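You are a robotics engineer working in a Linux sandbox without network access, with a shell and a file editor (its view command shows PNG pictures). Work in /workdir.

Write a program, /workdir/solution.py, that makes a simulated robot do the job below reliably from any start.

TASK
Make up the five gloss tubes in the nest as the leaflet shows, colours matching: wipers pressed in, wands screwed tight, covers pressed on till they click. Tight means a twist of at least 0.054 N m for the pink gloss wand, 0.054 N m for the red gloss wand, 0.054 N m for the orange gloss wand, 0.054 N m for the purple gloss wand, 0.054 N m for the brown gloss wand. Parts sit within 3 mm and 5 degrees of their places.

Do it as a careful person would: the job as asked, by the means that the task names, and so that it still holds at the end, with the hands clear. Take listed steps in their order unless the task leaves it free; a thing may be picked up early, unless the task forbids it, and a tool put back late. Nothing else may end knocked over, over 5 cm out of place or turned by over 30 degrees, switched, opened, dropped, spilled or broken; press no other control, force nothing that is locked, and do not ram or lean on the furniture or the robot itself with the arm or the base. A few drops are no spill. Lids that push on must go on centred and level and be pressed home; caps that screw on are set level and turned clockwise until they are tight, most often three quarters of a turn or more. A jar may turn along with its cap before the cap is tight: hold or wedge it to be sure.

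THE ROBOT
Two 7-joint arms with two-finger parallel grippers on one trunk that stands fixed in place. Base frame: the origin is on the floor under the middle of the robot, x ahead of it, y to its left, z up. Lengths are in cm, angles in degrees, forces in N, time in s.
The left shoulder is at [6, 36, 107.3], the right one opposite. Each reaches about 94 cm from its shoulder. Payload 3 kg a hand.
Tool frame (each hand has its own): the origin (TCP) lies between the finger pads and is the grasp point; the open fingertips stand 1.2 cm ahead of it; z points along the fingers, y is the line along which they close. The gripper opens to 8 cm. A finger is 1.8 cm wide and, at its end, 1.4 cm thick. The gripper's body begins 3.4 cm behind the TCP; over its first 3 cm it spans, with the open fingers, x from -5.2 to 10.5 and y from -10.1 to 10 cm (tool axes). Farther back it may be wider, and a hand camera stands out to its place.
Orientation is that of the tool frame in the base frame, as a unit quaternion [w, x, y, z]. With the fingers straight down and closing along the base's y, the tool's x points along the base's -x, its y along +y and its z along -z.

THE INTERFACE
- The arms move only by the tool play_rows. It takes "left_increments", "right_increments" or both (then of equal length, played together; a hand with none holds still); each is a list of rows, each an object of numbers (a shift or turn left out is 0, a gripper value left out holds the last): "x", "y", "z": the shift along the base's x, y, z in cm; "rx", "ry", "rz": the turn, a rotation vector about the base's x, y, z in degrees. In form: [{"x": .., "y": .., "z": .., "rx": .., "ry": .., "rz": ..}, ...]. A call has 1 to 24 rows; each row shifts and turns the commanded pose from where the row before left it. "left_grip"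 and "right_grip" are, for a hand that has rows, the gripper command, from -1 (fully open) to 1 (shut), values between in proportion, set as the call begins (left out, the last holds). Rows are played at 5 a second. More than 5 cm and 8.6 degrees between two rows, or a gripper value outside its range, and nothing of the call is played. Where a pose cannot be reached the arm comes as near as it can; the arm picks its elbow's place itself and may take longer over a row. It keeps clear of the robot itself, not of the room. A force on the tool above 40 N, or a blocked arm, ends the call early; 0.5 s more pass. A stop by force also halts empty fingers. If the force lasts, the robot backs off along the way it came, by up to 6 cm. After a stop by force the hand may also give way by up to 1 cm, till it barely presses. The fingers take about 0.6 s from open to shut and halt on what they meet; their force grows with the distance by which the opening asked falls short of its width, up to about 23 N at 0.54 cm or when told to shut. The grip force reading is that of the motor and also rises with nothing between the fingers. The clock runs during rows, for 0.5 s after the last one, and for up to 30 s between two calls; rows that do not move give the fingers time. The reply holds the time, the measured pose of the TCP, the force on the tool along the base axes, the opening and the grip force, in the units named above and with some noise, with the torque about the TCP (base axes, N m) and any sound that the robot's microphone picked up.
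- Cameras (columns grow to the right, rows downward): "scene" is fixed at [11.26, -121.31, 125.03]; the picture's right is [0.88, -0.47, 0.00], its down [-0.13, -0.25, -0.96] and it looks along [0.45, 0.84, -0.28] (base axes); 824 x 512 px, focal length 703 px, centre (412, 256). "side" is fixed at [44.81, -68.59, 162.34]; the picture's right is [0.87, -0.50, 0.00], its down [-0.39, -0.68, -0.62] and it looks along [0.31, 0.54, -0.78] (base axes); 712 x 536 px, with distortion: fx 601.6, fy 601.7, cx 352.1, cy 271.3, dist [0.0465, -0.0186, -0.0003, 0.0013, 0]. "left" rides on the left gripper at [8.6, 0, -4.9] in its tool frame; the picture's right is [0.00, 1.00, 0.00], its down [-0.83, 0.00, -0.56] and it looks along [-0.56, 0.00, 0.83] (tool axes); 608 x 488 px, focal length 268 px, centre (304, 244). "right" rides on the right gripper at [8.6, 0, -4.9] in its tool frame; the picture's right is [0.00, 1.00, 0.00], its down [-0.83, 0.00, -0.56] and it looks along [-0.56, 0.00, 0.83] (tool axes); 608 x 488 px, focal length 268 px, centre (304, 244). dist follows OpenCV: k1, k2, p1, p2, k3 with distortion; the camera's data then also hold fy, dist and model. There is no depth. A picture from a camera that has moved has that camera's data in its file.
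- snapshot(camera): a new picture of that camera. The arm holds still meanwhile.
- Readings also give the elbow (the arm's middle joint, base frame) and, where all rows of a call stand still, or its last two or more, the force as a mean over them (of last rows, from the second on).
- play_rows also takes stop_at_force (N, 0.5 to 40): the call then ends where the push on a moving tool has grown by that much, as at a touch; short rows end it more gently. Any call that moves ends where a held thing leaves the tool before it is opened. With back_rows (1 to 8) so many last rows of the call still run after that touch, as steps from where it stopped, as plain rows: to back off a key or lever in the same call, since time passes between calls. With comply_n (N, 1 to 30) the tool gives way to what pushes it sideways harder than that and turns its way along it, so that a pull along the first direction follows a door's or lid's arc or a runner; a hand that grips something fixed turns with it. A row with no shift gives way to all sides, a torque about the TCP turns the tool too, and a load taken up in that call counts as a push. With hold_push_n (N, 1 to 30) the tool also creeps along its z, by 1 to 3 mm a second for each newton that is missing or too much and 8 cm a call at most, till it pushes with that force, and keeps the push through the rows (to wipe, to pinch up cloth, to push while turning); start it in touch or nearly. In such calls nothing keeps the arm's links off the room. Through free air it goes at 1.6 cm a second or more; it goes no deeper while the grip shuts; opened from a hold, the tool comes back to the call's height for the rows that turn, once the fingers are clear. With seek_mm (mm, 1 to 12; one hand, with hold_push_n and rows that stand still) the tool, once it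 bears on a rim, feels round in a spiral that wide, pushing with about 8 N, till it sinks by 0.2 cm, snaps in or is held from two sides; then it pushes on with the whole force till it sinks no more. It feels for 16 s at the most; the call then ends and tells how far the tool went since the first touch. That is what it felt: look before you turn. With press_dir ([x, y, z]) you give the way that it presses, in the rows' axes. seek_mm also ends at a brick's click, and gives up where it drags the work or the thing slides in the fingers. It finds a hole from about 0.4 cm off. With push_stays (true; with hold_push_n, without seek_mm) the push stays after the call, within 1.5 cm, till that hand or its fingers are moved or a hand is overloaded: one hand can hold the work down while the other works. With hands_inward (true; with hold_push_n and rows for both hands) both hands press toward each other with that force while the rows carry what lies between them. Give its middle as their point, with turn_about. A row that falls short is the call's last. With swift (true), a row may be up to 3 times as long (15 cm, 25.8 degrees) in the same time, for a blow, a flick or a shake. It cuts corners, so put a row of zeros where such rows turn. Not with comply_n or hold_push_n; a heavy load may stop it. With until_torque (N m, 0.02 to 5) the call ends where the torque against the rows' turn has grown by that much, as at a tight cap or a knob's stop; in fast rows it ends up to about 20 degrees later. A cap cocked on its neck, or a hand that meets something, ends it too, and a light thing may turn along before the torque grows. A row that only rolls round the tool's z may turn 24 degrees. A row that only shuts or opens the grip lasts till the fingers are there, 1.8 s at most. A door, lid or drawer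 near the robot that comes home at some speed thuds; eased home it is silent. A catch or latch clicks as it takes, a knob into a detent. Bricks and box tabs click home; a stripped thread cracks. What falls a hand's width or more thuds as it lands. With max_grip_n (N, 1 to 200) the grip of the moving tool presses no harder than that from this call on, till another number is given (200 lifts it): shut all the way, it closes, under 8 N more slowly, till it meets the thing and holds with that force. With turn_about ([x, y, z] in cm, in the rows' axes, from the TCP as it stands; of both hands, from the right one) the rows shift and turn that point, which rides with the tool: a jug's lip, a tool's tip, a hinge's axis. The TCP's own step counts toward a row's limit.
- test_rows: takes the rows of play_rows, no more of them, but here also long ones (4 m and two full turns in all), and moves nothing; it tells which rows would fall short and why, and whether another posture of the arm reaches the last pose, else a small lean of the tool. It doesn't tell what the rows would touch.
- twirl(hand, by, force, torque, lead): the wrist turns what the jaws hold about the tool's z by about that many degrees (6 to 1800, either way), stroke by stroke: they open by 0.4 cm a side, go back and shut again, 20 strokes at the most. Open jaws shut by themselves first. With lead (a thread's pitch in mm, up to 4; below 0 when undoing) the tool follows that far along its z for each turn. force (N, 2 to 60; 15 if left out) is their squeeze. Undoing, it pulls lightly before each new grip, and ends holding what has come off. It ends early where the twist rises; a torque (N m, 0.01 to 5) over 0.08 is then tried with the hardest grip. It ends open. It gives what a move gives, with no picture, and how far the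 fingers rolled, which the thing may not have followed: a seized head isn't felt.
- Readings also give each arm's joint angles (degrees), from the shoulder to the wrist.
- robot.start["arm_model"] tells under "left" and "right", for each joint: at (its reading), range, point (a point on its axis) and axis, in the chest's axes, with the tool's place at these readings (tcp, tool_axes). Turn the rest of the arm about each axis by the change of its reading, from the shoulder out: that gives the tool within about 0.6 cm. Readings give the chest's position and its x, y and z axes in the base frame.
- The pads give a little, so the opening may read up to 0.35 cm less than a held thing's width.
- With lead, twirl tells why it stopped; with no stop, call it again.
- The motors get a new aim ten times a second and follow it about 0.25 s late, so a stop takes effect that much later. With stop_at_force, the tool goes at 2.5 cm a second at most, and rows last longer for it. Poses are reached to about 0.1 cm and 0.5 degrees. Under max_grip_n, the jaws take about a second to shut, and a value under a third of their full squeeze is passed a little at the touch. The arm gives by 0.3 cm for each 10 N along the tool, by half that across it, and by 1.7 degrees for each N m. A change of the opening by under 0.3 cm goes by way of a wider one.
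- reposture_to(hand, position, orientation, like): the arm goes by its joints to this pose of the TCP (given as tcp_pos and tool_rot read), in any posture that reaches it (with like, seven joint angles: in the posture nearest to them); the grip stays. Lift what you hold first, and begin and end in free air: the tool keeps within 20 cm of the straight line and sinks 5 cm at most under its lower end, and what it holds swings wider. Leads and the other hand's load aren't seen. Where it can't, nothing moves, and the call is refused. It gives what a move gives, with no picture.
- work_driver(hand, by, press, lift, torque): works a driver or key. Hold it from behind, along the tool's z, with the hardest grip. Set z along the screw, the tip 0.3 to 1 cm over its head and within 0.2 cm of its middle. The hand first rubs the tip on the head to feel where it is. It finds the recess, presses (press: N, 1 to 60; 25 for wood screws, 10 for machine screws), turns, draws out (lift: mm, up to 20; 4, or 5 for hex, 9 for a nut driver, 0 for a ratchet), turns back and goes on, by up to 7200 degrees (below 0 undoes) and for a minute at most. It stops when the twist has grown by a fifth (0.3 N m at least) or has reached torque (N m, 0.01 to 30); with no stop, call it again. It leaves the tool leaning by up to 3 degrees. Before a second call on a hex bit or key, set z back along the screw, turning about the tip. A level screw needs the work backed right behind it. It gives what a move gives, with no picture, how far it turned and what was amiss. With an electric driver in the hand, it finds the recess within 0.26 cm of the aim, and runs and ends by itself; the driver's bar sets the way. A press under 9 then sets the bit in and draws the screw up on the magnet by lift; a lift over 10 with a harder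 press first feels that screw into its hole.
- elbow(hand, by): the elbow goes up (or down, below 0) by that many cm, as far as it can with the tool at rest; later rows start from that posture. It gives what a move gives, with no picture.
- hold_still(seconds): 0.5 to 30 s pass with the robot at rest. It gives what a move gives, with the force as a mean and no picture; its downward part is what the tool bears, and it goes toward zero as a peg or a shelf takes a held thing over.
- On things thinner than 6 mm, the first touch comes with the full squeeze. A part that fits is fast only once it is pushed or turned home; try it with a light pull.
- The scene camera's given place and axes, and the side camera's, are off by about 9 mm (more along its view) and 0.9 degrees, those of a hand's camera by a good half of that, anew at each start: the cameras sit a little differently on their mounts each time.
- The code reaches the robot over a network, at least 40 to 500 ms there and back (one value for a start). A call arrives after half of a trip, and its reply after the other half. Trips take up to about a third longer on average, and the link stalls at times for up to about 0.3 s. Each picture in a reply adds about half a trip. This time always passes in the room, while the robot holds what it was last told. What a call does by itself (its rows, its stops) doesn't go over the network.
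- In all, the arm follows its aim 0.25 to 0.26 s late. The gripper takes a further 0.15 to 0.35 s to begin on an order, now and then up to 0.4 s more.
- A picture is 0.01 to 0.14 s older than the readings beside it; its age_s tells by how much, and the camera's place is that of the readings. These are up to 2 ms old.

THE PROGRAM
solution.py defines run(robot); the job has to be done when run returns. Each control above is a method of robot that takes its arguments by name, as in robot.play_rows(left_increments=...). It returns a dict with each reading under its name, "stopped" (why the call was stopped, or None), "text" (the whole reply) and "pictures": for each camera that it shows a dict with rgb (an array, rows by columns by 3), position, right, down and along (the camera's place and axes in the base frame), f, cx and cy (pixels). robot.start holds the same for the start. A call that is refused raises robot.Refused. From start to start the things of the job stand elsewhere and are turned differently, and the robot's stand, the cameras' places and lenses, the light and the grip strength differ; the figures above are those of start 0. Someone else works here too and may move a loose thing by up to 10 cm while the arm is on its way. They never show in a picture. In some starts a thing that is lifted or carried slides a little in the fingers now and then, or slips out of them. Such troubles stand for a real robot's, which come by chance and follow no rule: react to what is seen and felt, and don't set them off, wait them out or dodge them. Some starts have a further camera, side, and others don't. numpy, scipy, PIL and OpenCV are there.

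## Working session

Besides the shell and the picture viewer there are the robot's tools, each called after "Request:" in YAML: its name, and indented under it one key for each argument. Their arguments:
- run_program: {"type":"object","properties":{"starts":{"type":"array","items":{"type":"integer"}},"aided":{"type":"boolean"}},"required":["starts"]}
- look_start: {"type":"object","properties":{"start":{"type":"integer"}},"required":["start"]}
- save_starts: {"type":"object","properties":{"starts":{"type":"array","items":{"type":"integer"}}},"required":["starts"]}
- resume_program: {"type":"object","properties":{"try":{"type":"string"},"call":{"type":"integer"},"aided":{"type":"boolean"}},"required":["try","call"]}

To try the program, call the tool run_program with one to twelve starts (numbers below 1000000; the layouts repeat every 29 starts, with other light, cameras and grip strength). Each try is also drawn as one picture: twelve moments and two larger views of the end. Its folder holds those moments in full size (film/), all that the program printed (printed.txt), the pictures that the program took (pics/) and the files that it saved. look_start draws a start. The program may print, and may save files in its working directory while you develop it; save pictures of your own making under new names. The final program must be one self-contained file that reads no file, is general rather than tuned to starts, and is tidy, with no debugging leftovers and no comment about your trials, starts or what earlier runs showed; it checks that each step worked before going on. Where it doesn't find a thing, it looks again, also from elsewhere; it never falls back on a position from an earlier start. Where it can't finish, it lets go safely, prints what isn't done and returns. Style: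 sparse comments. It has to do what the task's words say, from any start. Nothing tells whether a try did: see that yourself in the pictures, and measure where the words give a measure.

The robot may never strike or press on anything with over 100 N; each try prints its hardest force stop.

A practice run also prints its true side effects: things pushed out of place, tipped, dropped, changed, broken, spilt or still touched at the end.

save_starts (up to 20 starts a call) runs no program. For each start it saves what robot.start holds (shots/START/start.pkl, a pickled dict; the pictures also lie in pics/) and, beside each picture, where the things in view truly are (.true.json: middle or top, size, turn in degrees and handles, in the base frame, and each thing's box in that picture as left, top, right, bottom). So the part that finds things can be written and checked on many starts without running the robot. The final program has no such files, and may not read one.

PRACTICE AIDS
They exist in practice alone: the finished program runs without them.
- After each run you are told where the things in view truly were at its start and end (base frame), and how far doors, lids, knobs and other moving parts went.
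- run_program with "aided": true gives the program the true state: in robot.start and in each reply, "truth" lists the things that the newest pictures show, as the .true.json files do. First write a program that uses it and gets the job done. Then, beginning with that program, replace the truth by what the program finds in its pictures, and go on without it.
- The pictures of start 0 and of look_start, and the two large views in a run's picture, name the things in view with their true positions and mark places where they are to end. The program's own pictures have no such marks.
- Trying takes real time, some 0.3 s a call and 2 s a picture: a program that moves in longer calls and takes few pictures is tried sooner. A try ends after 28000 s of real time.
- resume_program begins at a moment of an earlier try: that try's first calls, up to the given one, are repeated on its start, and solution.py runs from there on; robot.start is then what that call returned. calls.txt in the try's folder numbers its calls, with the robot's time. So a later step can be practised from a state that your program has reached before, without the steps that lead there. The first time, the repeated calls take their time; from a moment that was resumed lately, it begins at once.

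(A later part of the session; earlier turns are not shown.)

```bash
cd /workdir && ls && ls tries 2>/dev/null | tail -30 && wc -l src/*.py dev/*.py
```

```text
dev
pics
runs
shots
solution.py
src
start0
trace.txt
view
   139 src/10_basics.py
    85 src/15_parts.py
   295 src/20_arm.py
    92 src/30_board.py
   265 src/40_find.py
   111 src/50_plan.py
   194 src/60_cell.py
   325 src/70_job.py
    20 dev/ba0.py
   120 dev/ba1.py
    49 dev/base.py
    22 dev/drop_tail.py
     6 dev/drops.py
    15 dev/e.py
     6 dev/ed.py
    20 dev/ev.py
    28 dev/force2_tail.py
    31 dev/force_tail.py
    18 dev/grip_tail.py
     8 dev/hand_data.py
    23 dev/lash_tail.py
     8 dev/mini.py
    24 dev/miss_tail.py
     5 dev/mkjobs.py
    15 dev/mont.py
    67 dev/off.py
    12 dev/p_bore.py
    23 dev/reach_tail.py
    11 dev/scat.py
    12 dev/stats.py
    18 dev/survey_tail.py
    25 dev/t_a.py
    16 dev/t_b.py
     7 dev/t_c.py
     9 dev/t_cal.py
    17 dev/t_cal2.py
    48 dev/t_cal3.py
    36 dev/t_col.py
    12 dev/t_cov.py
     5 dev/t_d.py
    11 dev/t_e.py
    20 dev/t_f.py
    19 dev/t_find.py
    21 dev/t_g.py
     9 dev/t_h.py
    15 dev/t_hand.py
    20 dev/t_id.py
    15 dev/t_id2.py
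     9 dev/t_id3.py
    25 dev/t_lie.py
    12 dev/t_map.py
    11 dev/t_mask.py
    14 dev/t_miss.py
    29 dev/t_plan.py
    16 dev/t_reach.py
    32 dev/t_shape.py
    19 dev/t_stop.py
    15 dev/t_wgrip.py
    19 dev/t_wip.py
    24 dev/t_wip2.py
    15 dev/t_wire.py
    90 dev/tail.py
     7 dev/tools_show.py
    23 dev/tr.py
    17 dev/truth.py
    11 dev/tw.py
    30 dev/under_tail.py
    28 dev/wire.py
     2 dev/wire_model.py
    10 dev/yaws.py
  2830 total
```

```bash
cd /workdir && cat src/10_basics.py src/15_parts.py src/20_arm.py
```

```text
"""Makes up five lip gloss tubes in the nest: tubes, wipers, wands, covers.

Lengths are in cm and angles in degrees. Parts and tools share one kind of pose:
a position, a yaw about the vertical and a lean about the level y axis that results.
"""
import copy
import functools
import itertools
import math
from contextlib import suppress
from dataclasses import dataclass, replace

import cv2
import numpy as np
from scipy import ndimage
from scipy.optimize import least_squares, linear_sum_assignment
from scipy.spatial.transform import Rotation

UP = np.array([0.0, 0.0, 1.0])
FINGERS_DOWN = np.diag([-1.0, 1.0, -1.0])


# ---------------------------------------------------------------- geometry

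def wrap(angle, period=360.0):
    return (angle + period / 2) % period - period / 2


def unit(v):
    return v / (np.linalg.norm(v, axis=-1, keepdims=True) + 1e-12)


def ramp(values, zero, one):
    return np.clip((values - zero) / (one - zero), 0, 1)


def turn_matrix(vector):
    return Rotation.from_rotvec(vector, degrees=True).as_matrix()


def turn_between(first, second):
    return Rotation.from_matrix(second @ first.T).as_rotvec(degrees=True)


class Pose:
    def __init__(self, pos, yaw=0.0, lean=0.0):
        self.pos, self.yaw, self.lean = np.array(pos, float), float(yaw), float(lean)
        cy, sy = math.cos(math.radians(yaw)), math.sin(math.radians(yaw))
        cl, sl = math.cos(math.radians(lean)), math.sin(math.radians(lean))
        self.axes = np.array([[cy * cl, -sy, cy * sl], [sy * cl, cy, sy * sl], [-sl, 0.0, cl]])

    def out(self, points):
        return np.asarray(points, float) @ self.axes.T + self.pos

    def into(self, points):
        return (np.asarray(points, float) - self.pos) @ self.axes

    def shifted(self, by):
        return Pose(self.pos + by, self.yaw, self.lean)

    def raised(self, by):
        return self.shifted(by * UP)

    def at_height(self, z):
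        return self.raised(z - self.pos[2])

    def carrying(self, held):
        return Pose(self.out(held.pos), self.yaw, self.lean + held.lean)

    def carrier(self, held):
        """The tool's pose that puts a thing, held so, at this pose."""
        return Pose(Pose(self.pos, self.yaw, self.lean - held.lean).out(-held.pos), self.yaw, wrap(self.lean - held.lean))

    @property
    def plumb(self):
        return abs(self.axes[2, 2]) > 0.999


class Box:
    def __init__(self, pose, low, high):
        low, high = np.array(low, float), np.array(high, float)
        self.pose = Pose(pose.out((low + high) / 2), pose.yaw, pose.lean)
        self.half = np.abs(high - low) / 2

    def corners(self, grow=0.0):
        signs = np.array(list(itertools.product((-1, 1), repeat=3)))
        return self.pose.out(signs * (self.half + grow))

    def distance(self, points):
        over = np.abs(self.pose.into(points)) - self.half
        return np.linalg.norm(np.maximum(over, 0), axis=-1) + np.minimum(over.max(-1), 0)

    def skin(self, spacing):
        ticks = [np.linspace(-h, h, math.ceil(2 * h / spacing) + 1) for h in self.half]
        grid = np.stack(np.meshgrid(*ticks), -1).reshape(-1, 3)
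        return self.pose.out(grid[(np.abs(grid) > self.half - 1e-6).any(1)])

    def hides(self, eye, points):
        start = self.pose.into(eye)
        way = self.pose.into(points) - start + 1e-9
        first, second = (-self.half - start) / way, (self.half - start) / way
        enter, leave = np.minimum(first, second).max(-1), np.maximum(first, second).min(-1)
        return (enter < leave) & (enter < 0.995) & (leave > 0)


ORIGIN = Pose((0, 0, 0))


# ---------------------------------------------------------------- the workstation
# Board frame: from the middle of the board's top, x toward the leaflet.

BOARD_HEIGHT_GUESS = 76.0
BOARD_TINT = (0.33, 0.41, 0.51)
BOARD = ((-16, -35, -0.9), (16, 35, 0))
BENCH = ((-20.5, -53, -30), (55, 100, -0.9))
NEST = ((-1.5, -13.5, 0), (5.5, 13.5, 3.3))
WAND_RACK = ((-12.8, -23.1, 0), (12.8, -19.9, 6))
RACK_TOP = ((-12.8, -23.1, 5.4), (12.8, -19.9, 6))
RACK_LEGS = [((x, -23.1, 0), (x + 0.6, -19.9, 6)) for x in (-12.8, 12.2)]
TUBE_RACK = ((-12.5, 19.7, 0), (12.5, 23.3, 1.6))
SUPPORTS = (BENCH, BOARD, NEST, RACK_TOP, TUBE_RACK)
BIN = ((28.5, -50, -0.9), (55, -27.5, 17))
PRESS = [((8, 42.5, -0.9), (30, 46.5, 1.5)), ((8.5, 50, -0.9), (40, 100, 14))]
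PEGS = [((x - r, y - r, 0), (x + r, y + r, top)) for x in (-10, -5, 0, 5, 10)
        for y, r, top in ((29.5, 0.55, 1.2), (-30, 0.8, 0.3))]
POCKETS = [(2.0, y, 0.8) for y in (10, 5, 0, -5, -10)]
WIPER_PINS = [(x, 29.5, 1.2) for x in (-10, -5, 0, 5, 10)]
NEST_LABELS = [((-1.35, y - 2.1, 3.3), (0.19, y + 2.1, 3.3)) for _, y, _ in POCKETS]
BOARD_LABELS = [((-15.27, y - 2.76, 0), (-13.75, y + 2.76, 0.1)) for y in (29.5, 21.5, -21.5, -30)]
SEARCH = ((-21, -53, -0.5), (34, 53, 10))


def supports(board):
    return [Box(board, *shape) for shape in SUPPORTS]


def furniture(board):
    leaflet = Box(Pose(board.out((19.3, 0, -0.9)), board.yaw, 30), (0, -17, -3), (15, 26.5, 33))
    return supports(board) + [leaflet] + [Box(board, *shape) for shape in RACK_LEGS + [BIN]]


# ---------------------------------------------------------------- the parts
# A part's frame has its origin at the end that goes down, and z along its axis.

def prism(ring, low, high):
    return np.array([(x, y, z) for z in (low, high) for x, y in ring])


def cylinder(radius, low, high):
    return prism([(radius * math.cos(a), radius * math.sin(a)) for a in np.arange(24) * math.pi / 12], low, high)


def square_bar(half, bevel, length):
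    inner, signs = half - bevel, list(itertools.product((-1, 1), repeat=2))
    sides = [(sx * x, sy * y) for sx, sy in signs for x, y in ((half, inner), (inner, half))]
    return np.r_[prism(sides, bevel, length - bevel), prism(np.multiply(signs, inner), 0, length)]


@dataclass(eq=False)
class Kind:
    name: str
    solids: list  # convex; the first is its bulk
    rims: tuple  # radii of the circles on its top
    leans: tuple  # those at which it comes to rest
    facets: int  # the step between the yaws at which it is gripped
    width: float
    length: float
    grip: float  # height of the point that is gripped
    pad: float  # how far ahead of the TCP that point lies
    mouth: float  # its origin's height over the pocket's floor as it enters
    seat: float  # when it is let go
    home: float  # and when it is fast
    push: float  # the force, in N, with which it is set in

    @property
    def middle(self):
        return self.solids[0].mean(0)

    @property
    def corners(self):
        return np.concatenate(self.solids + [[(0, 0, 0)]])

    @property
    def slide(self):
        """How far it can slide down and still be held."""
        return self.length - self.grip + 1.1 - self.pad


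TUBE = Kind("tube", [square_bar(0.99, 0.09, 6.2), cylinder(0.68, 6.2, 7.4)], rims=(0.6,), leans=(0,),
            facets=90, width=2.0, length=7.4, grip=4.9, pad=0.0, mouth=2.5, seat=0.0, home=0.0, push=7)
WIPER = Kind("wiper", [cylinder(0.47, 0, 1.0), cylinder(0.65, 1.0, 1.15)], rims=(0.66, 0.43), leans=(0, 81, 180),
             facets=45, width=1.3, length=1.15, grip=1.08, pad=0.8, mouth=7.4, seat=6.75, home=6.4, push=3.2)
WAND = Kind("wand", [cylinder(0.9, 5.5, 7.6), cylinder(0.26, 2.3, 5.5)], rims=(0.885,), leans=(0, 25, 47, 70, 90, 115, 180),
            facets=15, width=1.8, length=7.6, grip=6.6, pad=0.3, mouth=7.55, seat=1.3, home=0.7, push=3)
COVER = Kind("cover", [cylinder(1.08, 0, 3.4)], rims=(1.07,), leans=(0, 90, 95),
             facets=15, width=2.15, length=3.4, grip=2.1, pad=0.2, mouth=8.3, seat=6.3, home=6.2, push=4)
KINDS = (TUBE, WIPER, WAND, COVER)

# In the order of the nest's labels: hue, its spread, and least saturation in linear light.
COLOURS = {"pink": (-20, 12, 0.36), "red": (0, 7, 0.45), "orange": (16, 9, 0.6),
           "purple": (-98, 25, 0.36), "brown": (14, 11, 0.26)}
GOLD = (33, 11, 0.55)


@dataclass(eq=False)
class Part:
    kind: Kind
    colour: str
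    pose: Pose = None  # None while its place is not known
    slot: int = None  # the pocket that it has been set into
    fast: bool = False

    def __str__(self):
        return f"{self.colour} {self.kind.name}"

    @property
    def middle(self):
        return self.pose.out(self.kind.middle)

    def centred(self, middle, yaw, lean):
        return replace(self, pose=Pose(Pose(middle, yaw, lean).out(-self.kind.middle), yaw, lean))

    def boxes(self, grow=0.0):
        return [Box(self.pose, solid.min(0) - grow, solid.max(0) + grow) for solid in self.kind.solids]

# ---------------------------------------------------------------- pictures

class View:
    """A hand camera's picture; mount is the correction to the camera's stated place."""

    def __init__(self, picture, arm):
        self.arm, self.tool, self.opening = arm, arm.pose, arm.opening
        self.light = (picture["rgb"].astype(np.float32) / 255) ** 2.2
        self.size = np.array(self.light.shape[1::-1])
        self.focal = picture["f"]
        self.centre = np.array([picture["cx"], picture["cy"]]) - 0.5
        self.stated_eye = np.array(picture["position"], float)
        self.stated_axes = np.array([picture[k] for k in ("right", "down", "along")], float).T
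        self.latest = {}
        self.set_mount(arm.mount)

    def set_mount(self, mount):
        self.eye = self.stated_eye + self.stated_axes @ mount[:3]
        self.axes = self.stated_axes @ turn_matrix(mount[3:])

    def from_hand(self):
        """The same picture, with the tool's frame as the world."""
        view = copy.copy(self)
        view.eye, view.axes, view.tool = self.tool.into(self.eye), self.tool.axes.T @ self.axes, ORIGIN
        return view

    def project(self, points):
        local = (points - self.eye) @ self.axes
        return local[..., :2] / np.maximum(local[..., 2:], 0.3) * self.focal + self.centre

    def shows(self, points, blockers=(), margin=3):
        pixels = self.project(points)
        seen = ((pixels > margin) & (pixels < self.size - 1 - margin)).all(-1)
        seen &= (points - self.eye) @ self.axes[:, 2] > 2
        for box in finger_boxes(self.tool, self.opening, 0.12) + list(blockers):
            seen[seen] = ~box.hides(self.eye, points[seen])
        return seen

    def sample(self, pixels, image=None):
        grid = np.atleast_3d(pixels[None] if pixels.ndim == 2 else pixels).astype(np.float32)
        image = self.light if image is None else image
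        values = cv2.remap(image, grid, None, cv2.INTER_LINEAR, borderMode=cv2.BORDER_REPLICATE)
        return values[0] if pixels.ndim == 2 else values

    def profiles(self, pixels, normals, reach, image=None):
        """The values along each normal, with their offsets in pixels."""
        offsets = np.arange(-reach - 2, reach + 2.01, 0.25)
        return offsets, self.sample(pixels[:, None] + offsets[:, None] * normals[:, None], image)

    def hsv(self):
        balanced = cv2.GaussianBlur(self.light, (3, 3), 0.6) / self.arm.white + 0.004
        return cv2.cvtColor(balanced.astype(np.float32), cv2.COLOR_RGB2HSV)

    def hsv_at(self, points):
        columns, rows = np.clip(np.round(self.project(points)), 0, self.size - 1).astype(int).T
        return self.hsv[rows, columns].T

    def mask(self, shade):
        return tint(cv2.split(self.hsv), shade)

    def silhouette(self, part):
        """An image that falls by 1 or more across the part's outline."""
        if str(part) not in self.latest:
            if part.kind is WIPER:
                image = 3 * np.log(self.hsv[..., 2] * (1 - self.hsv[..., 1]) + 0.05)
            else:
                image = self.mask(COLOURS[part.colour])
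            if part.kind is COVER:
                image = cv2.morphologyEx(np.maximum(image, self.mask(GOLD)), cv2.MORPH_CLOSE, np.ones((3, 3)))
            self.latest = {str(part): image}
        return self.latest[str(part)]


def tint(hsv, shade):
    """How much the colours look like the shade, from 0 to 1."""
    middle, spread, least = shade
    return ramp(np.abs(wrap(hsv[0] - middle)) / spread, 1.3, 0.8) * ramp(hsv[1] - least, -0.1, 0.1)


def slope(profiles):
    return ndimage.gaussian_filter1d(profiles, 2.4, axis=1, order=1, mode="nearest") * 4


def peaks(offsets, strength, preference=1.0):
    """Offset and height of the best local maximum in each row."""
    crest = np.zeros(strength.shape, bool)
    crest[:, 8:-8] = ((strength >= np.roll(strength, 1, 1)) & (strength > np.roll(strength, -1, 1)))[:, 8:-8]
    rows = np.arange(len(strength))
    best = np.clip(np.argmax(strength * crest * preference, 1), 1, len(offsets) - 2)
    before, at, after = (strength[rows, best + k] for k in (-1, 0, 1))
    fine = np.clip((before - after) / (2 * (before - 2 * at + after) - 1e-12), -1, 1)
    return offsets[best] + 0.25 * fine, at * crest[rows, best], best


# ---------------------------------------------------------------- the arms
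# A tool's pose has z from the fingertips to the wrist and the camera on its -x side.

HAND = [((-2.0, -10.2, 3.4), (2.0, 10.2, 11)), ((-3.3, -4, 7), (3.3, 4, 11)), ((2, -1.6, 4.5), (5.3, 1.6, 8.5)),
        ((-10.5, -1.6, 4.4), (-6.5, 1.6, 8.2)), ((-6.5, -1, 6), (-2, 1, 9))]
CAMERA = (-8.6, 0, 4.9)
WRIST = ((-6, -9, 11), (6, 9, 27))
STILL = [np.zeros(6)]
JAW_GAP, WIDEST = 0.9, 8.0
THREAD_LEAD_MM = 2.8


class Setback(Exception):
    """A step did not work; it may be tried again."""


def finger_boxes(tool, opening, grow=0.0):
    boxes = []
    for side in (-1, 1):
        for half, inner, outer, low, high in ((0.9, 0.0, 1.45, -1.2, 1.2), (1.05, 0.6, 2.6, 1.2, 3.8)):
            boxes.append(Box(tool, (-half - grow, side * (opening / 2 + inner - grow), low - grow),
                             (half + grow, side * (opening / 2 + outer + grow), high + grow)))
    return boxes


@functools.lru_cache(maxsize=None)
def hand_skin(opening):
    """Points on the hand in its own frame, and the room to leave around each."""
    groups = [(box.skin(0.5), 0.1) for box in finger_boxes(ORIGIN, opening)]
    groups += [(Box(ORIGIN, *shape).skin(1.1), 0.6) for shape in HAND] + [(Box(ORIGIN, *WRIST).skin(3), 1.5)]
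    return np.concatenate([skin for skin, _ in groups]), np.concatenate([[room] * len(skin) for skin, room in groups])


def crowding(tool, opening, obstacles):
    """Zero for a hand in the open, infinite for one that would touch."""
    skin, room = hand_skin(opening)
    points, total = tool.out(skin), 0.0
    for box in obstacles:
        near = np.flatnonzero(np.abs(points[:, 2] - box.pose.pos[2]) < np.abs(box.pose.axes[2]) @ box.half + 2.7)
        if len(near) and box.distance(tool.pos) < 32:
            gap = (box.distance(points[near]) - room[near]).min()
            if gap < 0:
                return math.inf
            total += max(0.0, 1.2 - gap) ** 2
    return total


class Arm:
    def __init__(self, robot, name, readings):
        self.robot, self.name, self.readings = robot, name, readings
        self.side = 1 if name == "left" else -1
        self.shoulder = np.add(readings["chest position"], readings["arm_model"][name]["point"][0])
        self.rest = Pose(self.shoulder + (32, 14 * self.side, 3), -20 * self.side)
        self.posture = list(readings[name + "_joint angles"])
        self.mount, self.white = np.zeros(6), np.ones(3)
        self.load = self.held = None
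        self.heard, self.barred = "", []
        self.aim, self.aim_axes, self.samples = self.pose.pos, self.axes, 1

    def call(self, control, **arguments):
        try:
            reply = getattr(self.robot, control)(**arguments)
        except self.robot.Refused as refusal:
            raise Setback(f"{control} was refused: {refusal}") from refusal
        self.readings.update(reply)
        self.heard += " ".join(line for line in reply["text"].splitlines() if line.startswith("heard"))
        return reply

    @property
    def opening(self):
        return self.readings[self.name + "_opening"]

    @property
    def axes(self):
        w, x, y, z = self.readings[self.name + "_tool_rot"]
        return Rotation.from_quat([x, y, z, w]).as_matrix() @ FINGERS_DOWN

    @property
    def pose(self):
        axes = self.axes
        return Pose(self.readings[self.name + "_tcp_pos"], math.degrees(math.atan2(-axes[0, 1], axes[1, 1])),
                    math.degrees(math.atan2(-axes[2, 0], axes[2, 2])))

    def easy_yaw(self, pose):
        """The yaw that would put the last joint in the middle of its range."""
        dx, dy, _ = pose.out(10 * UP) - self.shoulder
        return math.degrees(math.atan2(dy, dx)) - 45 * self.side

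    def strain(self, pose):
        """Zero for an easy pose, infinite for one out of reach."""
        flange, axis = pose.out(20.7 * UP) - self.shoulder, pose.axes[:, 2]
        stretch = np.linalg.norm(flange - 8.8 * unit(flange - axis * (flange @ axis)))
        twist = abs(wrap(pose.yaw - self.easy_yaw(pose)))
        beside_other_arm = np.linalg.norm(flange[:2] + (0, 2 * self.shoulder[1])) < 19
        if not 24 < stretch < 70.6 or twist > 152 or beside_other_arm:
            return math.inf
        return float(2 * ramp(stretch, 65, 70.6) ** 2 + ramp(stretch, 34, 24) + twist / 500 + ramp(twist, 115, 152)
                     + 2 * ramp(-unit(flange) @ axis, 0.8, 1.0))

    def is_barred(self, pose):
        """Whether the pose is like one that has proved out of reach."""
        return any(np.linalg.norm(pose.out(10 * UP) - bad.out(10 * UP)) < 1.5 and abs(wrap(pose.yaw - bad.yaw)) < 40
                   for bad in self.barred)

    def between(self, start, goal, step=4.0, turn=8.0):
        """Poses up to the goal, turning the way round that the wrist can follow."""
        first, last = (np.r_[pose.pos, self.easy_yaw(pose) + wrap(pose.yaw - self.easy_yaw(pose)), pose.lean]
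                       for pose in (start, goal))
        way = last - first
        count = max(1, math.ceil(np.linalg.norm(way[:3]) / step), math.ceil(np.linalg.norm(way[3:]) / turn))
        return [Pose(values[:3], *values[3:]) for values in np.linspace(first, last, count + 1)[1:]]

    def rows_through(self, poses, step=4.0, turn=8.0):
        rows, pos, axes = [], self.aim, self.aim_axes
        for start, goal in zip([self.pose, *poses], poses):
            for pose in self.between(start, goal, step, turn):
                swing = turn_between(axes, pose.axes)
                swing *= min(1.0, 1.06 * turn / (np.linalg.norm(swing) + 1e-9))
                rows.append(np.r_[pose.pos - pos, swing])
                pos, axes = pose.pos, turn_matrix(swing) @ axes
        return rows

    def increments(self, rows):
        return {self.name + "_increments": [dict(zip(("x", "y", "z", "rx", "ry", "rz"), row.tolist())) for row in rows]}

    def track(self, rows=None):
        """Estimates the commanded pose, about which the measured one scatters; without rows, from scratch."""
        for row in rows or []:
            self.aim, self.aim_axes = self.aim + row[:3], turn_matrix(row[3:]) @ self.aim_axes
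        miss, swing = self.pose.pos - self.aim, turn_between(self.aim_axes, self.axes)
        if rows is None or np.linalg.norm(miss) > 0.45 or np.linalg.norm(swing) > 2:
            self.samples = 0
        if not self.samples or np.any(rows):
            self.samples = min(self.samples + 1, 5)
            self.aim, self.aim_axes = self.aim + miss / self.samples, turn_matrix(swing / self.samples) @ self.aim_axes

    def can_follow(self, poses):
        for scale in itertools.count(1):
            rows = self.rows_through(poses, 4.0 * scale, 8.0 * scale)
            if len(rows) <= 24:
                return "fall short" not in self.call("test_rows", **self.increments(rows))["text"]

    def play(self, rows, width=None, **options):
        """Plays the rows; tells whether they ran to their end."""
        if width is not None:
            options[self.name + "_grip"] = float(1 - 2 * min(width, WIDEST) / WIDEST)
        for first in range(0, len(rows), 24):
            batch = rows[first:first + 24]
            stopped = self.call("play_rows", **self.increments(batch), **options)["stopped"]
            self.track(None if stopped else batch)
            if self.load and self.opening < 0.3:
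                self.load.pose, self.load = None, None
                raise Setback("it slipped out of the fingers")
            if stopped:
                return False
        return True

    def move(self, *poses, step=4.0, **options):
        if not self.play(self.rows_through(poses, step) + STILL * 2, **options):
            raise Setback(f"the {self.name} arm was stopped: {self.readings['stopped']}")
        if np.linalg.norm(self.pose.pos - poses[-1].pos) > 1.0:
            raise Setback(f"the {self.name} arm fell short")

    def settle(self, goal, point):
        """Takes up the pose anew until the arm's scatter leaves this point of the tool where it should be."""
        for attempt in range(10):
            if np.linalg.norm((self.pose.out(point) - goal.out(point)) * (1, 1, 0.5)) < 0.06 + 0.005 * attempt:
                break
            self.move(goal.shifted((0.1, 0.1, 0.2)), goal)

    def feel(self, goal, force, step):
        """Goes toward the goal until a touch; tells whether there was one."""
        return not self.play(self.rows_through([goal], step) + STILL, stop_at_force=force)

    def twirl(self, by):
        self.call("twirl", hand=self.name, by=by, force=15, torque=0.08, lead=math.copysign(THREAD_LEAD_MM, by))
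        self.track()

    def twist(self):
        """The torque about the vertical, as a mean."""
        readings = [self.call("hold_still", seconds=0.5)[self.name + "_torque"][2] for _ in range(3)]
        return float(np.mean(readings))

    def reposture(self):
        x, y, z, w = Rotation.from_matrix(self.rest.axes @ FINGERS_DOWN).as_quat().tolist()
        with suppress(Setback):
            self.call("reposture_to", hand=self.name, position=self.rest.pos.tolist(), orientation=[w, x, y, z], like=self.posture)
            self.track()

    def jaws(self, width, force=200):
        self.play(STILL * 6, width, max_grip_n=force)

    def grasp(self, force):
        """Shuts softly, so that thin rims do not bite into the pads, and then squeezes."""
        self.jaws(0, 7)
        self.jaws(None, force)

    def look(self):
        return View(self.call("snapshot", camera=self.name)["pictures"][self.name], self)
```

```bash
cd /workdir && cat src/30_board.py src/60_cell.py
```

```text
# ---------------------------------------------------------------- finding the board

def guess_board(views):
    """Matches the dark board's outline on the light bench in a top-down mosaic."""
    cell = 0.5
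    xs, ys = np.arange(5, 125, cell), np.arange(-85, 85, cell)
    ground = np.stack(np.broadcast_arrays(xs[:, None], ys[None, :], BOARD_HEIGHT_GUESS), -1)
    mosaic, count = np.zeros(ground.shape[:2], np.float32), np.zeros(ground.shape[:2], np.float32)
    for view in views:
        grey = (view.light.mean(2) ** (1 / 2.2) * 255).astype(np.uint8)
        bright = cv2.threshold(grey, 0, 2, cv2.THRESH_OTSU)[1].astype(np.float32) - 1
        seen = view.shows(ground)
        mosaic += view.sample(view.project(ground), bright) * seen
        count += seen
    mosaic /= np.maximum(count, 1)
    ticks = np.arange(-42, 42.1, cell)
    patch = np.stack(np.broadcast_arrays(ticks[:, None], ticks[None, :], 0.0), -1)
    best_score, best = 0.45, None
    for yaw in range(-44, 45, 2):
        outside = (np.abs(Pose((0, 0, 0), yaw).into(patch)[..., :2]) - BOARD[1][:2]).max(-1)
        stencil = (np.sign(outside) * (np.abs(outside) < 3.2)).astype(np.float32)
        _, score, _, (j, i) = cv2.minMaxLoc(cv2.matchTemplate(mosaic, stencil / np.abs(stencil).sum(), cv2.TM_CCORR))
        if score > best_score:
            best_score, best = score, Pose((xs[i] + 42, ys[j] + 42, BOARD_HEIGHT_GUESS), yaw)
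    return best


def board_edges():
    """Rows of: point, outward direction, sign of the step in brightness, whether it is a raised rim."""
    rows = []
    shapes = [(BOARD, 1.5, 1, True), (NEST, 0.8, -1, True)]
    shapes += [(label, 0.6, -1, False) for label in BOARD_LABELS]
    shapes += [(label, 0.6, 1, False) for label in NEST_LABELS]
    for (low, high), spacing, sign, rim in shapes:
        for axis, end in itertools.product((0, 1), (-1, 1)):
            if (low, high) in NEST_LABELS and (axis, end) == (0, -1):
                continue
            for along in np.arange(low[1 - axis] + 0.4, high[1 - axis] - 0.39, spacing):
                point, outward = np.array(high, float), np.zeros(3)
                point[axis], point[1 - axis], outward[axis] = (high if end > 0 else low)[axis], along, end
                rows.append(np.r_[point - (0.04 + 0.05 * rim) * UP, outward, sign, rim])
    return np.array(rows)


def measure_board_edges(view, board, edges, reach_cm):
    points, outward = board.out(edges[:, :3]), edges[:, 3:6] @ board.axes.T
    away = (unit(points - view.eye) * outward).sum(1)
    distance = np.linalg.norm(points - view.eye, axis=1)
    usable = view.shows(points, [Box(board, *NEST), Box(board, *WAND_RACK)], 8) & (distance < 50)
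    usable &= (edges[:, 7] == 0) | (away > 0.0)
    if reach_cm > 0.3:
        usable &= edges[:, 7] == 1
    if usable.sum() < 5:
        return np.zeros((0, 3)), np.zeros((0, 2)), np.zeros((0, 2))
    edges, points, outward = edges[usable], points[usable], outward[usable]
    pixels = view.project(points)
    along = unit(view.project(points + 0.01 * np.cross(UP, outward)) - pixels)
    across = view.project(points + 0.01 * outward) - pixels
    normals = unit(across - along * (across * along).sum(1, keepdims=True))
    reach = np.maximum(reach_cm * view.focal / distance[usable], 1.5)
    offsets, colours = view.profiles(pixels, normals, math.ceil(reach.max()))
    grey = colours[..., 1]
    found, strength, index = peaks(offsets, slope(grey) * edges[:, 6:7], np.abs(offsets) <= reach[:, None])
    clear = strength > 0.12 * grey[np.arange(len(grey)), index]
    return edges[clear, :3], (pixels + found[:, None] * normals)[clear], normals[clear]


def calibrate(views, board, reaches):
    """Fits the board's pose and the cameras' mounts to the board's edges; gives the pose and the misfit."""
    arms = list(dict.fromkeys(view.arm for view in views))
    edges = board_edges()

    def apply(values):
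        for k, arm in enumerate(arms):
            arm.mount = values[4 + 6 * k:10 + 6 * k].copy()
        for view in views:
            view.set_mount(view.arm.mount)
        return Pose(values[:3], values[3])

    def misfit(values, measured):
        pose = apply(values)
        errors = [((view.project(pose.out(points)) - pixels) * normals).sum(1)
                  for view, (points, pixels, normals) in zip(views, measured)]
        return np.concatenate(errors + [0.5 * values[4:]])

    for reach in reaches:
        measured = [measure_board_edges(view, board, edges, reach) for view in views]
        start = np.concatenate([board.pos, [board.yaw]] + [arm.mount for arm in arms])
        fit = least_squares(misfit, start, args=(measured,), loss="cauchy", f_scale=2.5 * reach, max_nfev=12)
        board = apply(fit.x)
    return board, float(np.median(np.abs(fit.fun)))


# ---------------------------------------------------------------- the work cell

SURVEY = [(-12, 14, 27, 0, 0), (-8, 36, 22, 0, 15), (2, 24, 19, 50, 0), (-2, 7, 15, 0, -15),
          (-2, 8, 22, -90, 10), (0, 40, 22, -90, 0), (-3, 30, 20, -170, 0), (0, 8, 17, -180, 22)]
PEEKS = [(7, 0, 0), (-5, 0, 0), (3, 7, 0), (3, -7, 0), (0, 7, 0), (0, -7, 0), (0, 0, 6), (14, 6, 0), (14, -6, 0), (-13, 0, 0)]
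SEEN, FOUND = 0.35, 0.5  # least agreement with the pictures, at an expected place and at a new one


class Cell:
    """What is where, and how to get about without touching it."""

    def __init__(self, robot):
        readings = dict(robot.start)
        self.arms = [Arm(robot, name, readings) for name in ("left", "right")]
        self.parts = [Part(kind, "white" if kind is WIPER else colour)
                      for kind in KINDS for colour in COLOURS]
        self.board = None
        self.surveys = 0

    def place(self, slot, height):
        return Pose(self.board.out(POCKETS[slot]) + height * UP, self.board.yaw)

    def others(self, *apart):
        loads = [arm.load for arm in self.arms]
        return [part for part in self.parts if part.pose and part not in apart and part not in loads]

    def column(self, slot):
        return [part for part in self.parts if slot is not None and part.slot == slot]

    def blockers(self, *apart):
        return furniture(self.board) + [part.boxes()[0] for part in self.others(*apart)]

    def obstacles(self, *apart):
        fixed = furniture(self.board) + [Box(self.board, *shape) for shape in PRESS + PEGS]
        return fixed + [box for part in self.others(*apart) for box in part.boxes()]

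    def taken(self):
        return [box for part in self.others() for box in part.boxes(0.2)]

    def ground(self, point):
        tops = [box.pose.pos[2] + box.half[2] for box in supports(self.board)
                if (np.abs(box.pose.into(point)[:2]) < box.half[:2]).all()]
        return max([top for top in tops if top < point[2]], default=self.board.pos[2] + BENCH[1][2])

    @property
    def ceiling(self):
        """The height above which nothing stands."""
        tops = [part.pose.out(part.kind.length * UP)[2] for part in self.others()]
        return max(tops + [self.board.pos[2] + 8.2]) + 1.2

    def flying(self, arm, pose):
        """The pose, raised as far as needed for hand and load to pass over everything."""
        lowest = pose.out(hand_skin(3.0)[0])[:, 2].min()
        if arm.load:
            kind = arm.load.kind
            lowest = min(lowest, pose.carrying(arm.held).out(kind.corners)[:, 2].min() - kind.slide + 0.4)
        return pose.raised(max(0.0, self.ceiling - lowest))

    def route(self, arm, goal):
        """Up, across and down to the goal; by way of the board's middle where the straight way is barred."""
        start, obstacles = arm.pose, furniture(self.board) + [Box(self.board, *PRESS[1])]
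        middle = self.board.out((-3, 10 * arm.side, 16))
        ways = [[start, goal], [start, Pose(middle, start.yaw), Pose(middle, goal.yaw), goal]]
        if max(abs(start.lean), abs(goal.lean)) > 25 and len(arm.between(start, goal, 100)) > 9:
            ways.reverse()
        for way, extra in itertools.product(ways, (0, 3, 7)):
            poses = [pose for a, b in zip(way, way[1:]) for pose in [a] + arm.between(a, b, 6, 12)]
            height = extra + max(self.flying(arm, pose.at_height(0)).pos[2] for pose in poses)
            poses, corners = ([pose.at_height(max(height, pose.pos[2])) for pose in group] for group in (poses, way))
            if all(crowding(pose, 3.0, obstacles) < math.inf for pose in poses[1:]) and arm.can_follow(corners + [goal]):
                return corners + [goal]
        return None

    def park(self, arm):
        if np.linalg.norm(arm.pose.pos - arm.rest.pos) > 2:
            route = self.route(arm, arm.rest)
            arm.move(*route or [self.flying(arm, arm.pose).raised(8)])
            if np.abs(np.subtract(arm.readings[arm.name + "_joint angles"], arm.posture))[[2, 4]].max() > 45 or not route:
                arm.reposture()

    def make_room(self, arm):
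        for other in self.arms:
            if other is not arm:
                self.park(other)

    def fly(self, arm, goal, width=None):
        """Takes the arm to a pose in free air; tells whether there was a way."""
        self.make_room(arm)
        route = arm.strain(goal) + crowding(goal, 3.0, furniture(self.board)) < math.inf and self.route(arm, goal)
        if route:
            arm.move(*route, width=width)
        return bool(route)

    def hover(self, arm, tool, width=None):
        if not self.fly(arm, self.flying(arm, tool), width):
            raise Setback(f"the {arm.name} arm has no way there")

    def rise(self, arm):
        arm.move(self.flying(arm, arm.pose), step=1.5)

    def survey(self):
        """Pictures of the whole bench, each time from other places."""
        shift = Pose((0, 0, 0), 137 * self.surveys).out((4, 0, 0)) * (self.surveys > 0)
        self.surveys += 1
        views = []
        for arm in self.arms:
            for x, y, z, yaw, lean in SURVEY:
                if self.fly(arm, Pose(self.board.out((x, y * arm.side, z)) + shift, self.board.yaw + yaw * arm.side, lean), 3.0):
                    views.append(arm.look())
        return views

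    def find_board(self):
        views = [arm.look() for arm in self.arms]
        self.board = guess_board(views)
        for ahead in (45, 60):
            if self.board is None:
                for arm in self.arms:
                    arm.move(arm.pose.at_height(115), Pose((ahead, 22 * arm.side, 115), 0, 10))
                    views.append(arm.look())
                self.board = guess_board(views)
        if self.board is None:
            raise Setback("the board was not found")
        views = self.survey()
        self.board, misfit = calibrate(views, self.board, (3, 2, 1.2, 0.6, 0.25, 0.12, 0.08))
        if misfit > 0.4:
            raise Setback("the board could not be measured")
        balance_white(views, self.board)
        return views

    def missing(self, colour):
        return [part for part in self.parts if part.colour == colour and part.pose is None]

    def shown(self, part, views, least=SEEN):
        blockers = self.blockers(part)
        return agreement(part, best_views(views, part.middle, blockers, 5), blockers) > least

    def likely_places(self):
        """Wipers on their pins, and for each slot the next part, as if it had fallen into its place."""
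        for pin in self.board.out(WIPER_PINS):
            if all(np.linalg.norm(part.pose.pos - pin) > 1 for part in self.others()):
                yield Part(WIPER, "white", Pose(pin, self.board.yaw))
        for slot, colour in enumerate(COLOURS):
            column = self.column(slot)
            if len(column) < len(KINDS) and all(part.fast for part in column):
                kind = KINDS[len(column)]
                yield Part(kind, "white" if kind is WIPER else colour, self.place(slot, kind.seat), slot)

    def match(self, missing, lumps, views):
        fits = {part.kind: [explain(part, lump, views, self.blockers(), self.ground) for lump in lumps]
                for part in {part.kind: part for part in missing}.values()}
        scores = np.reshape([score for part in missing for score, _ in fits[part.kind]], (len(missing), len(lumps)))
        for row, column in zip(*linear_sum_assignment(-np.maximum(scores, FOUND))):
            if scores[row, column] > FOUND:
                missing[row].pose = fits[missing[row].kind][column][1].pose

    def identify(self, views):
        """Gives a place to each part that has none, where the pictures show it."""
        for likely in list(self.likely_places()):
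            part = next((part for part in self.missing(likely.colour) if part.kind is likely.kind), None)
            if part and self.shown(likely, views, (SEEN + FOUND) / 2):
                part.pose, part.slot = likely.pose, likely.slot
        for pieces in (lambda lump: [lump], ends):
            for colour in filter(self.missing, COLOURS):
                lumps = coloured_lumps(views, colour, self.board, self.taken())
                self.match(self.missing(colour), [piece for lump in lumps for piece in pieces(lump)], views)
        if self.missing("white"):
            self.match(self.missing("white"), white_specks(views, self.board, self.taken()), views)

    def search(self):
        """Looks the bench over again, for lost parts and for moved ones."""
        for _ in range(2):
            views = self.survey()
            for part in self.others():
                if not part.fast and not self.shown(part, views):
                    part.pose = part.slot = None
            self.identify(views)
            if all(part.pose for part in self.parts):
                break

    def look_over(self, arm, tool, point, width=None, all_round=False):
        """Pictures from above the point, or all round it, and from above the tool's pose, where the arm stays."""
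        hover = self.flying(arm, tool)
        stands = [hover.shifted(shift) for shift in Pose((0, 0, 0), hover.yaw).out(PEEKS)]
        stands = [stand for stand in stands if not Box(self.board, *RACK_TOP).hides(stand.out(CAMERA), point)]
        stands.sort(key=lambda stand: np.linalg.norm((stand.out(CAMERA) - point)[:2]))
        views = []
        for stand in stands:
            fresh = all(np.linalg.norm(stand.pos - view.tool.pos) > 4 for view in views)
            if fresh and len(views) < (4 if all_round else 1) and self.fly(arm, stand, width):
                views.append(arm.look())
        self.hover(arm, tool, width)
        return views + [arm.look()]
```

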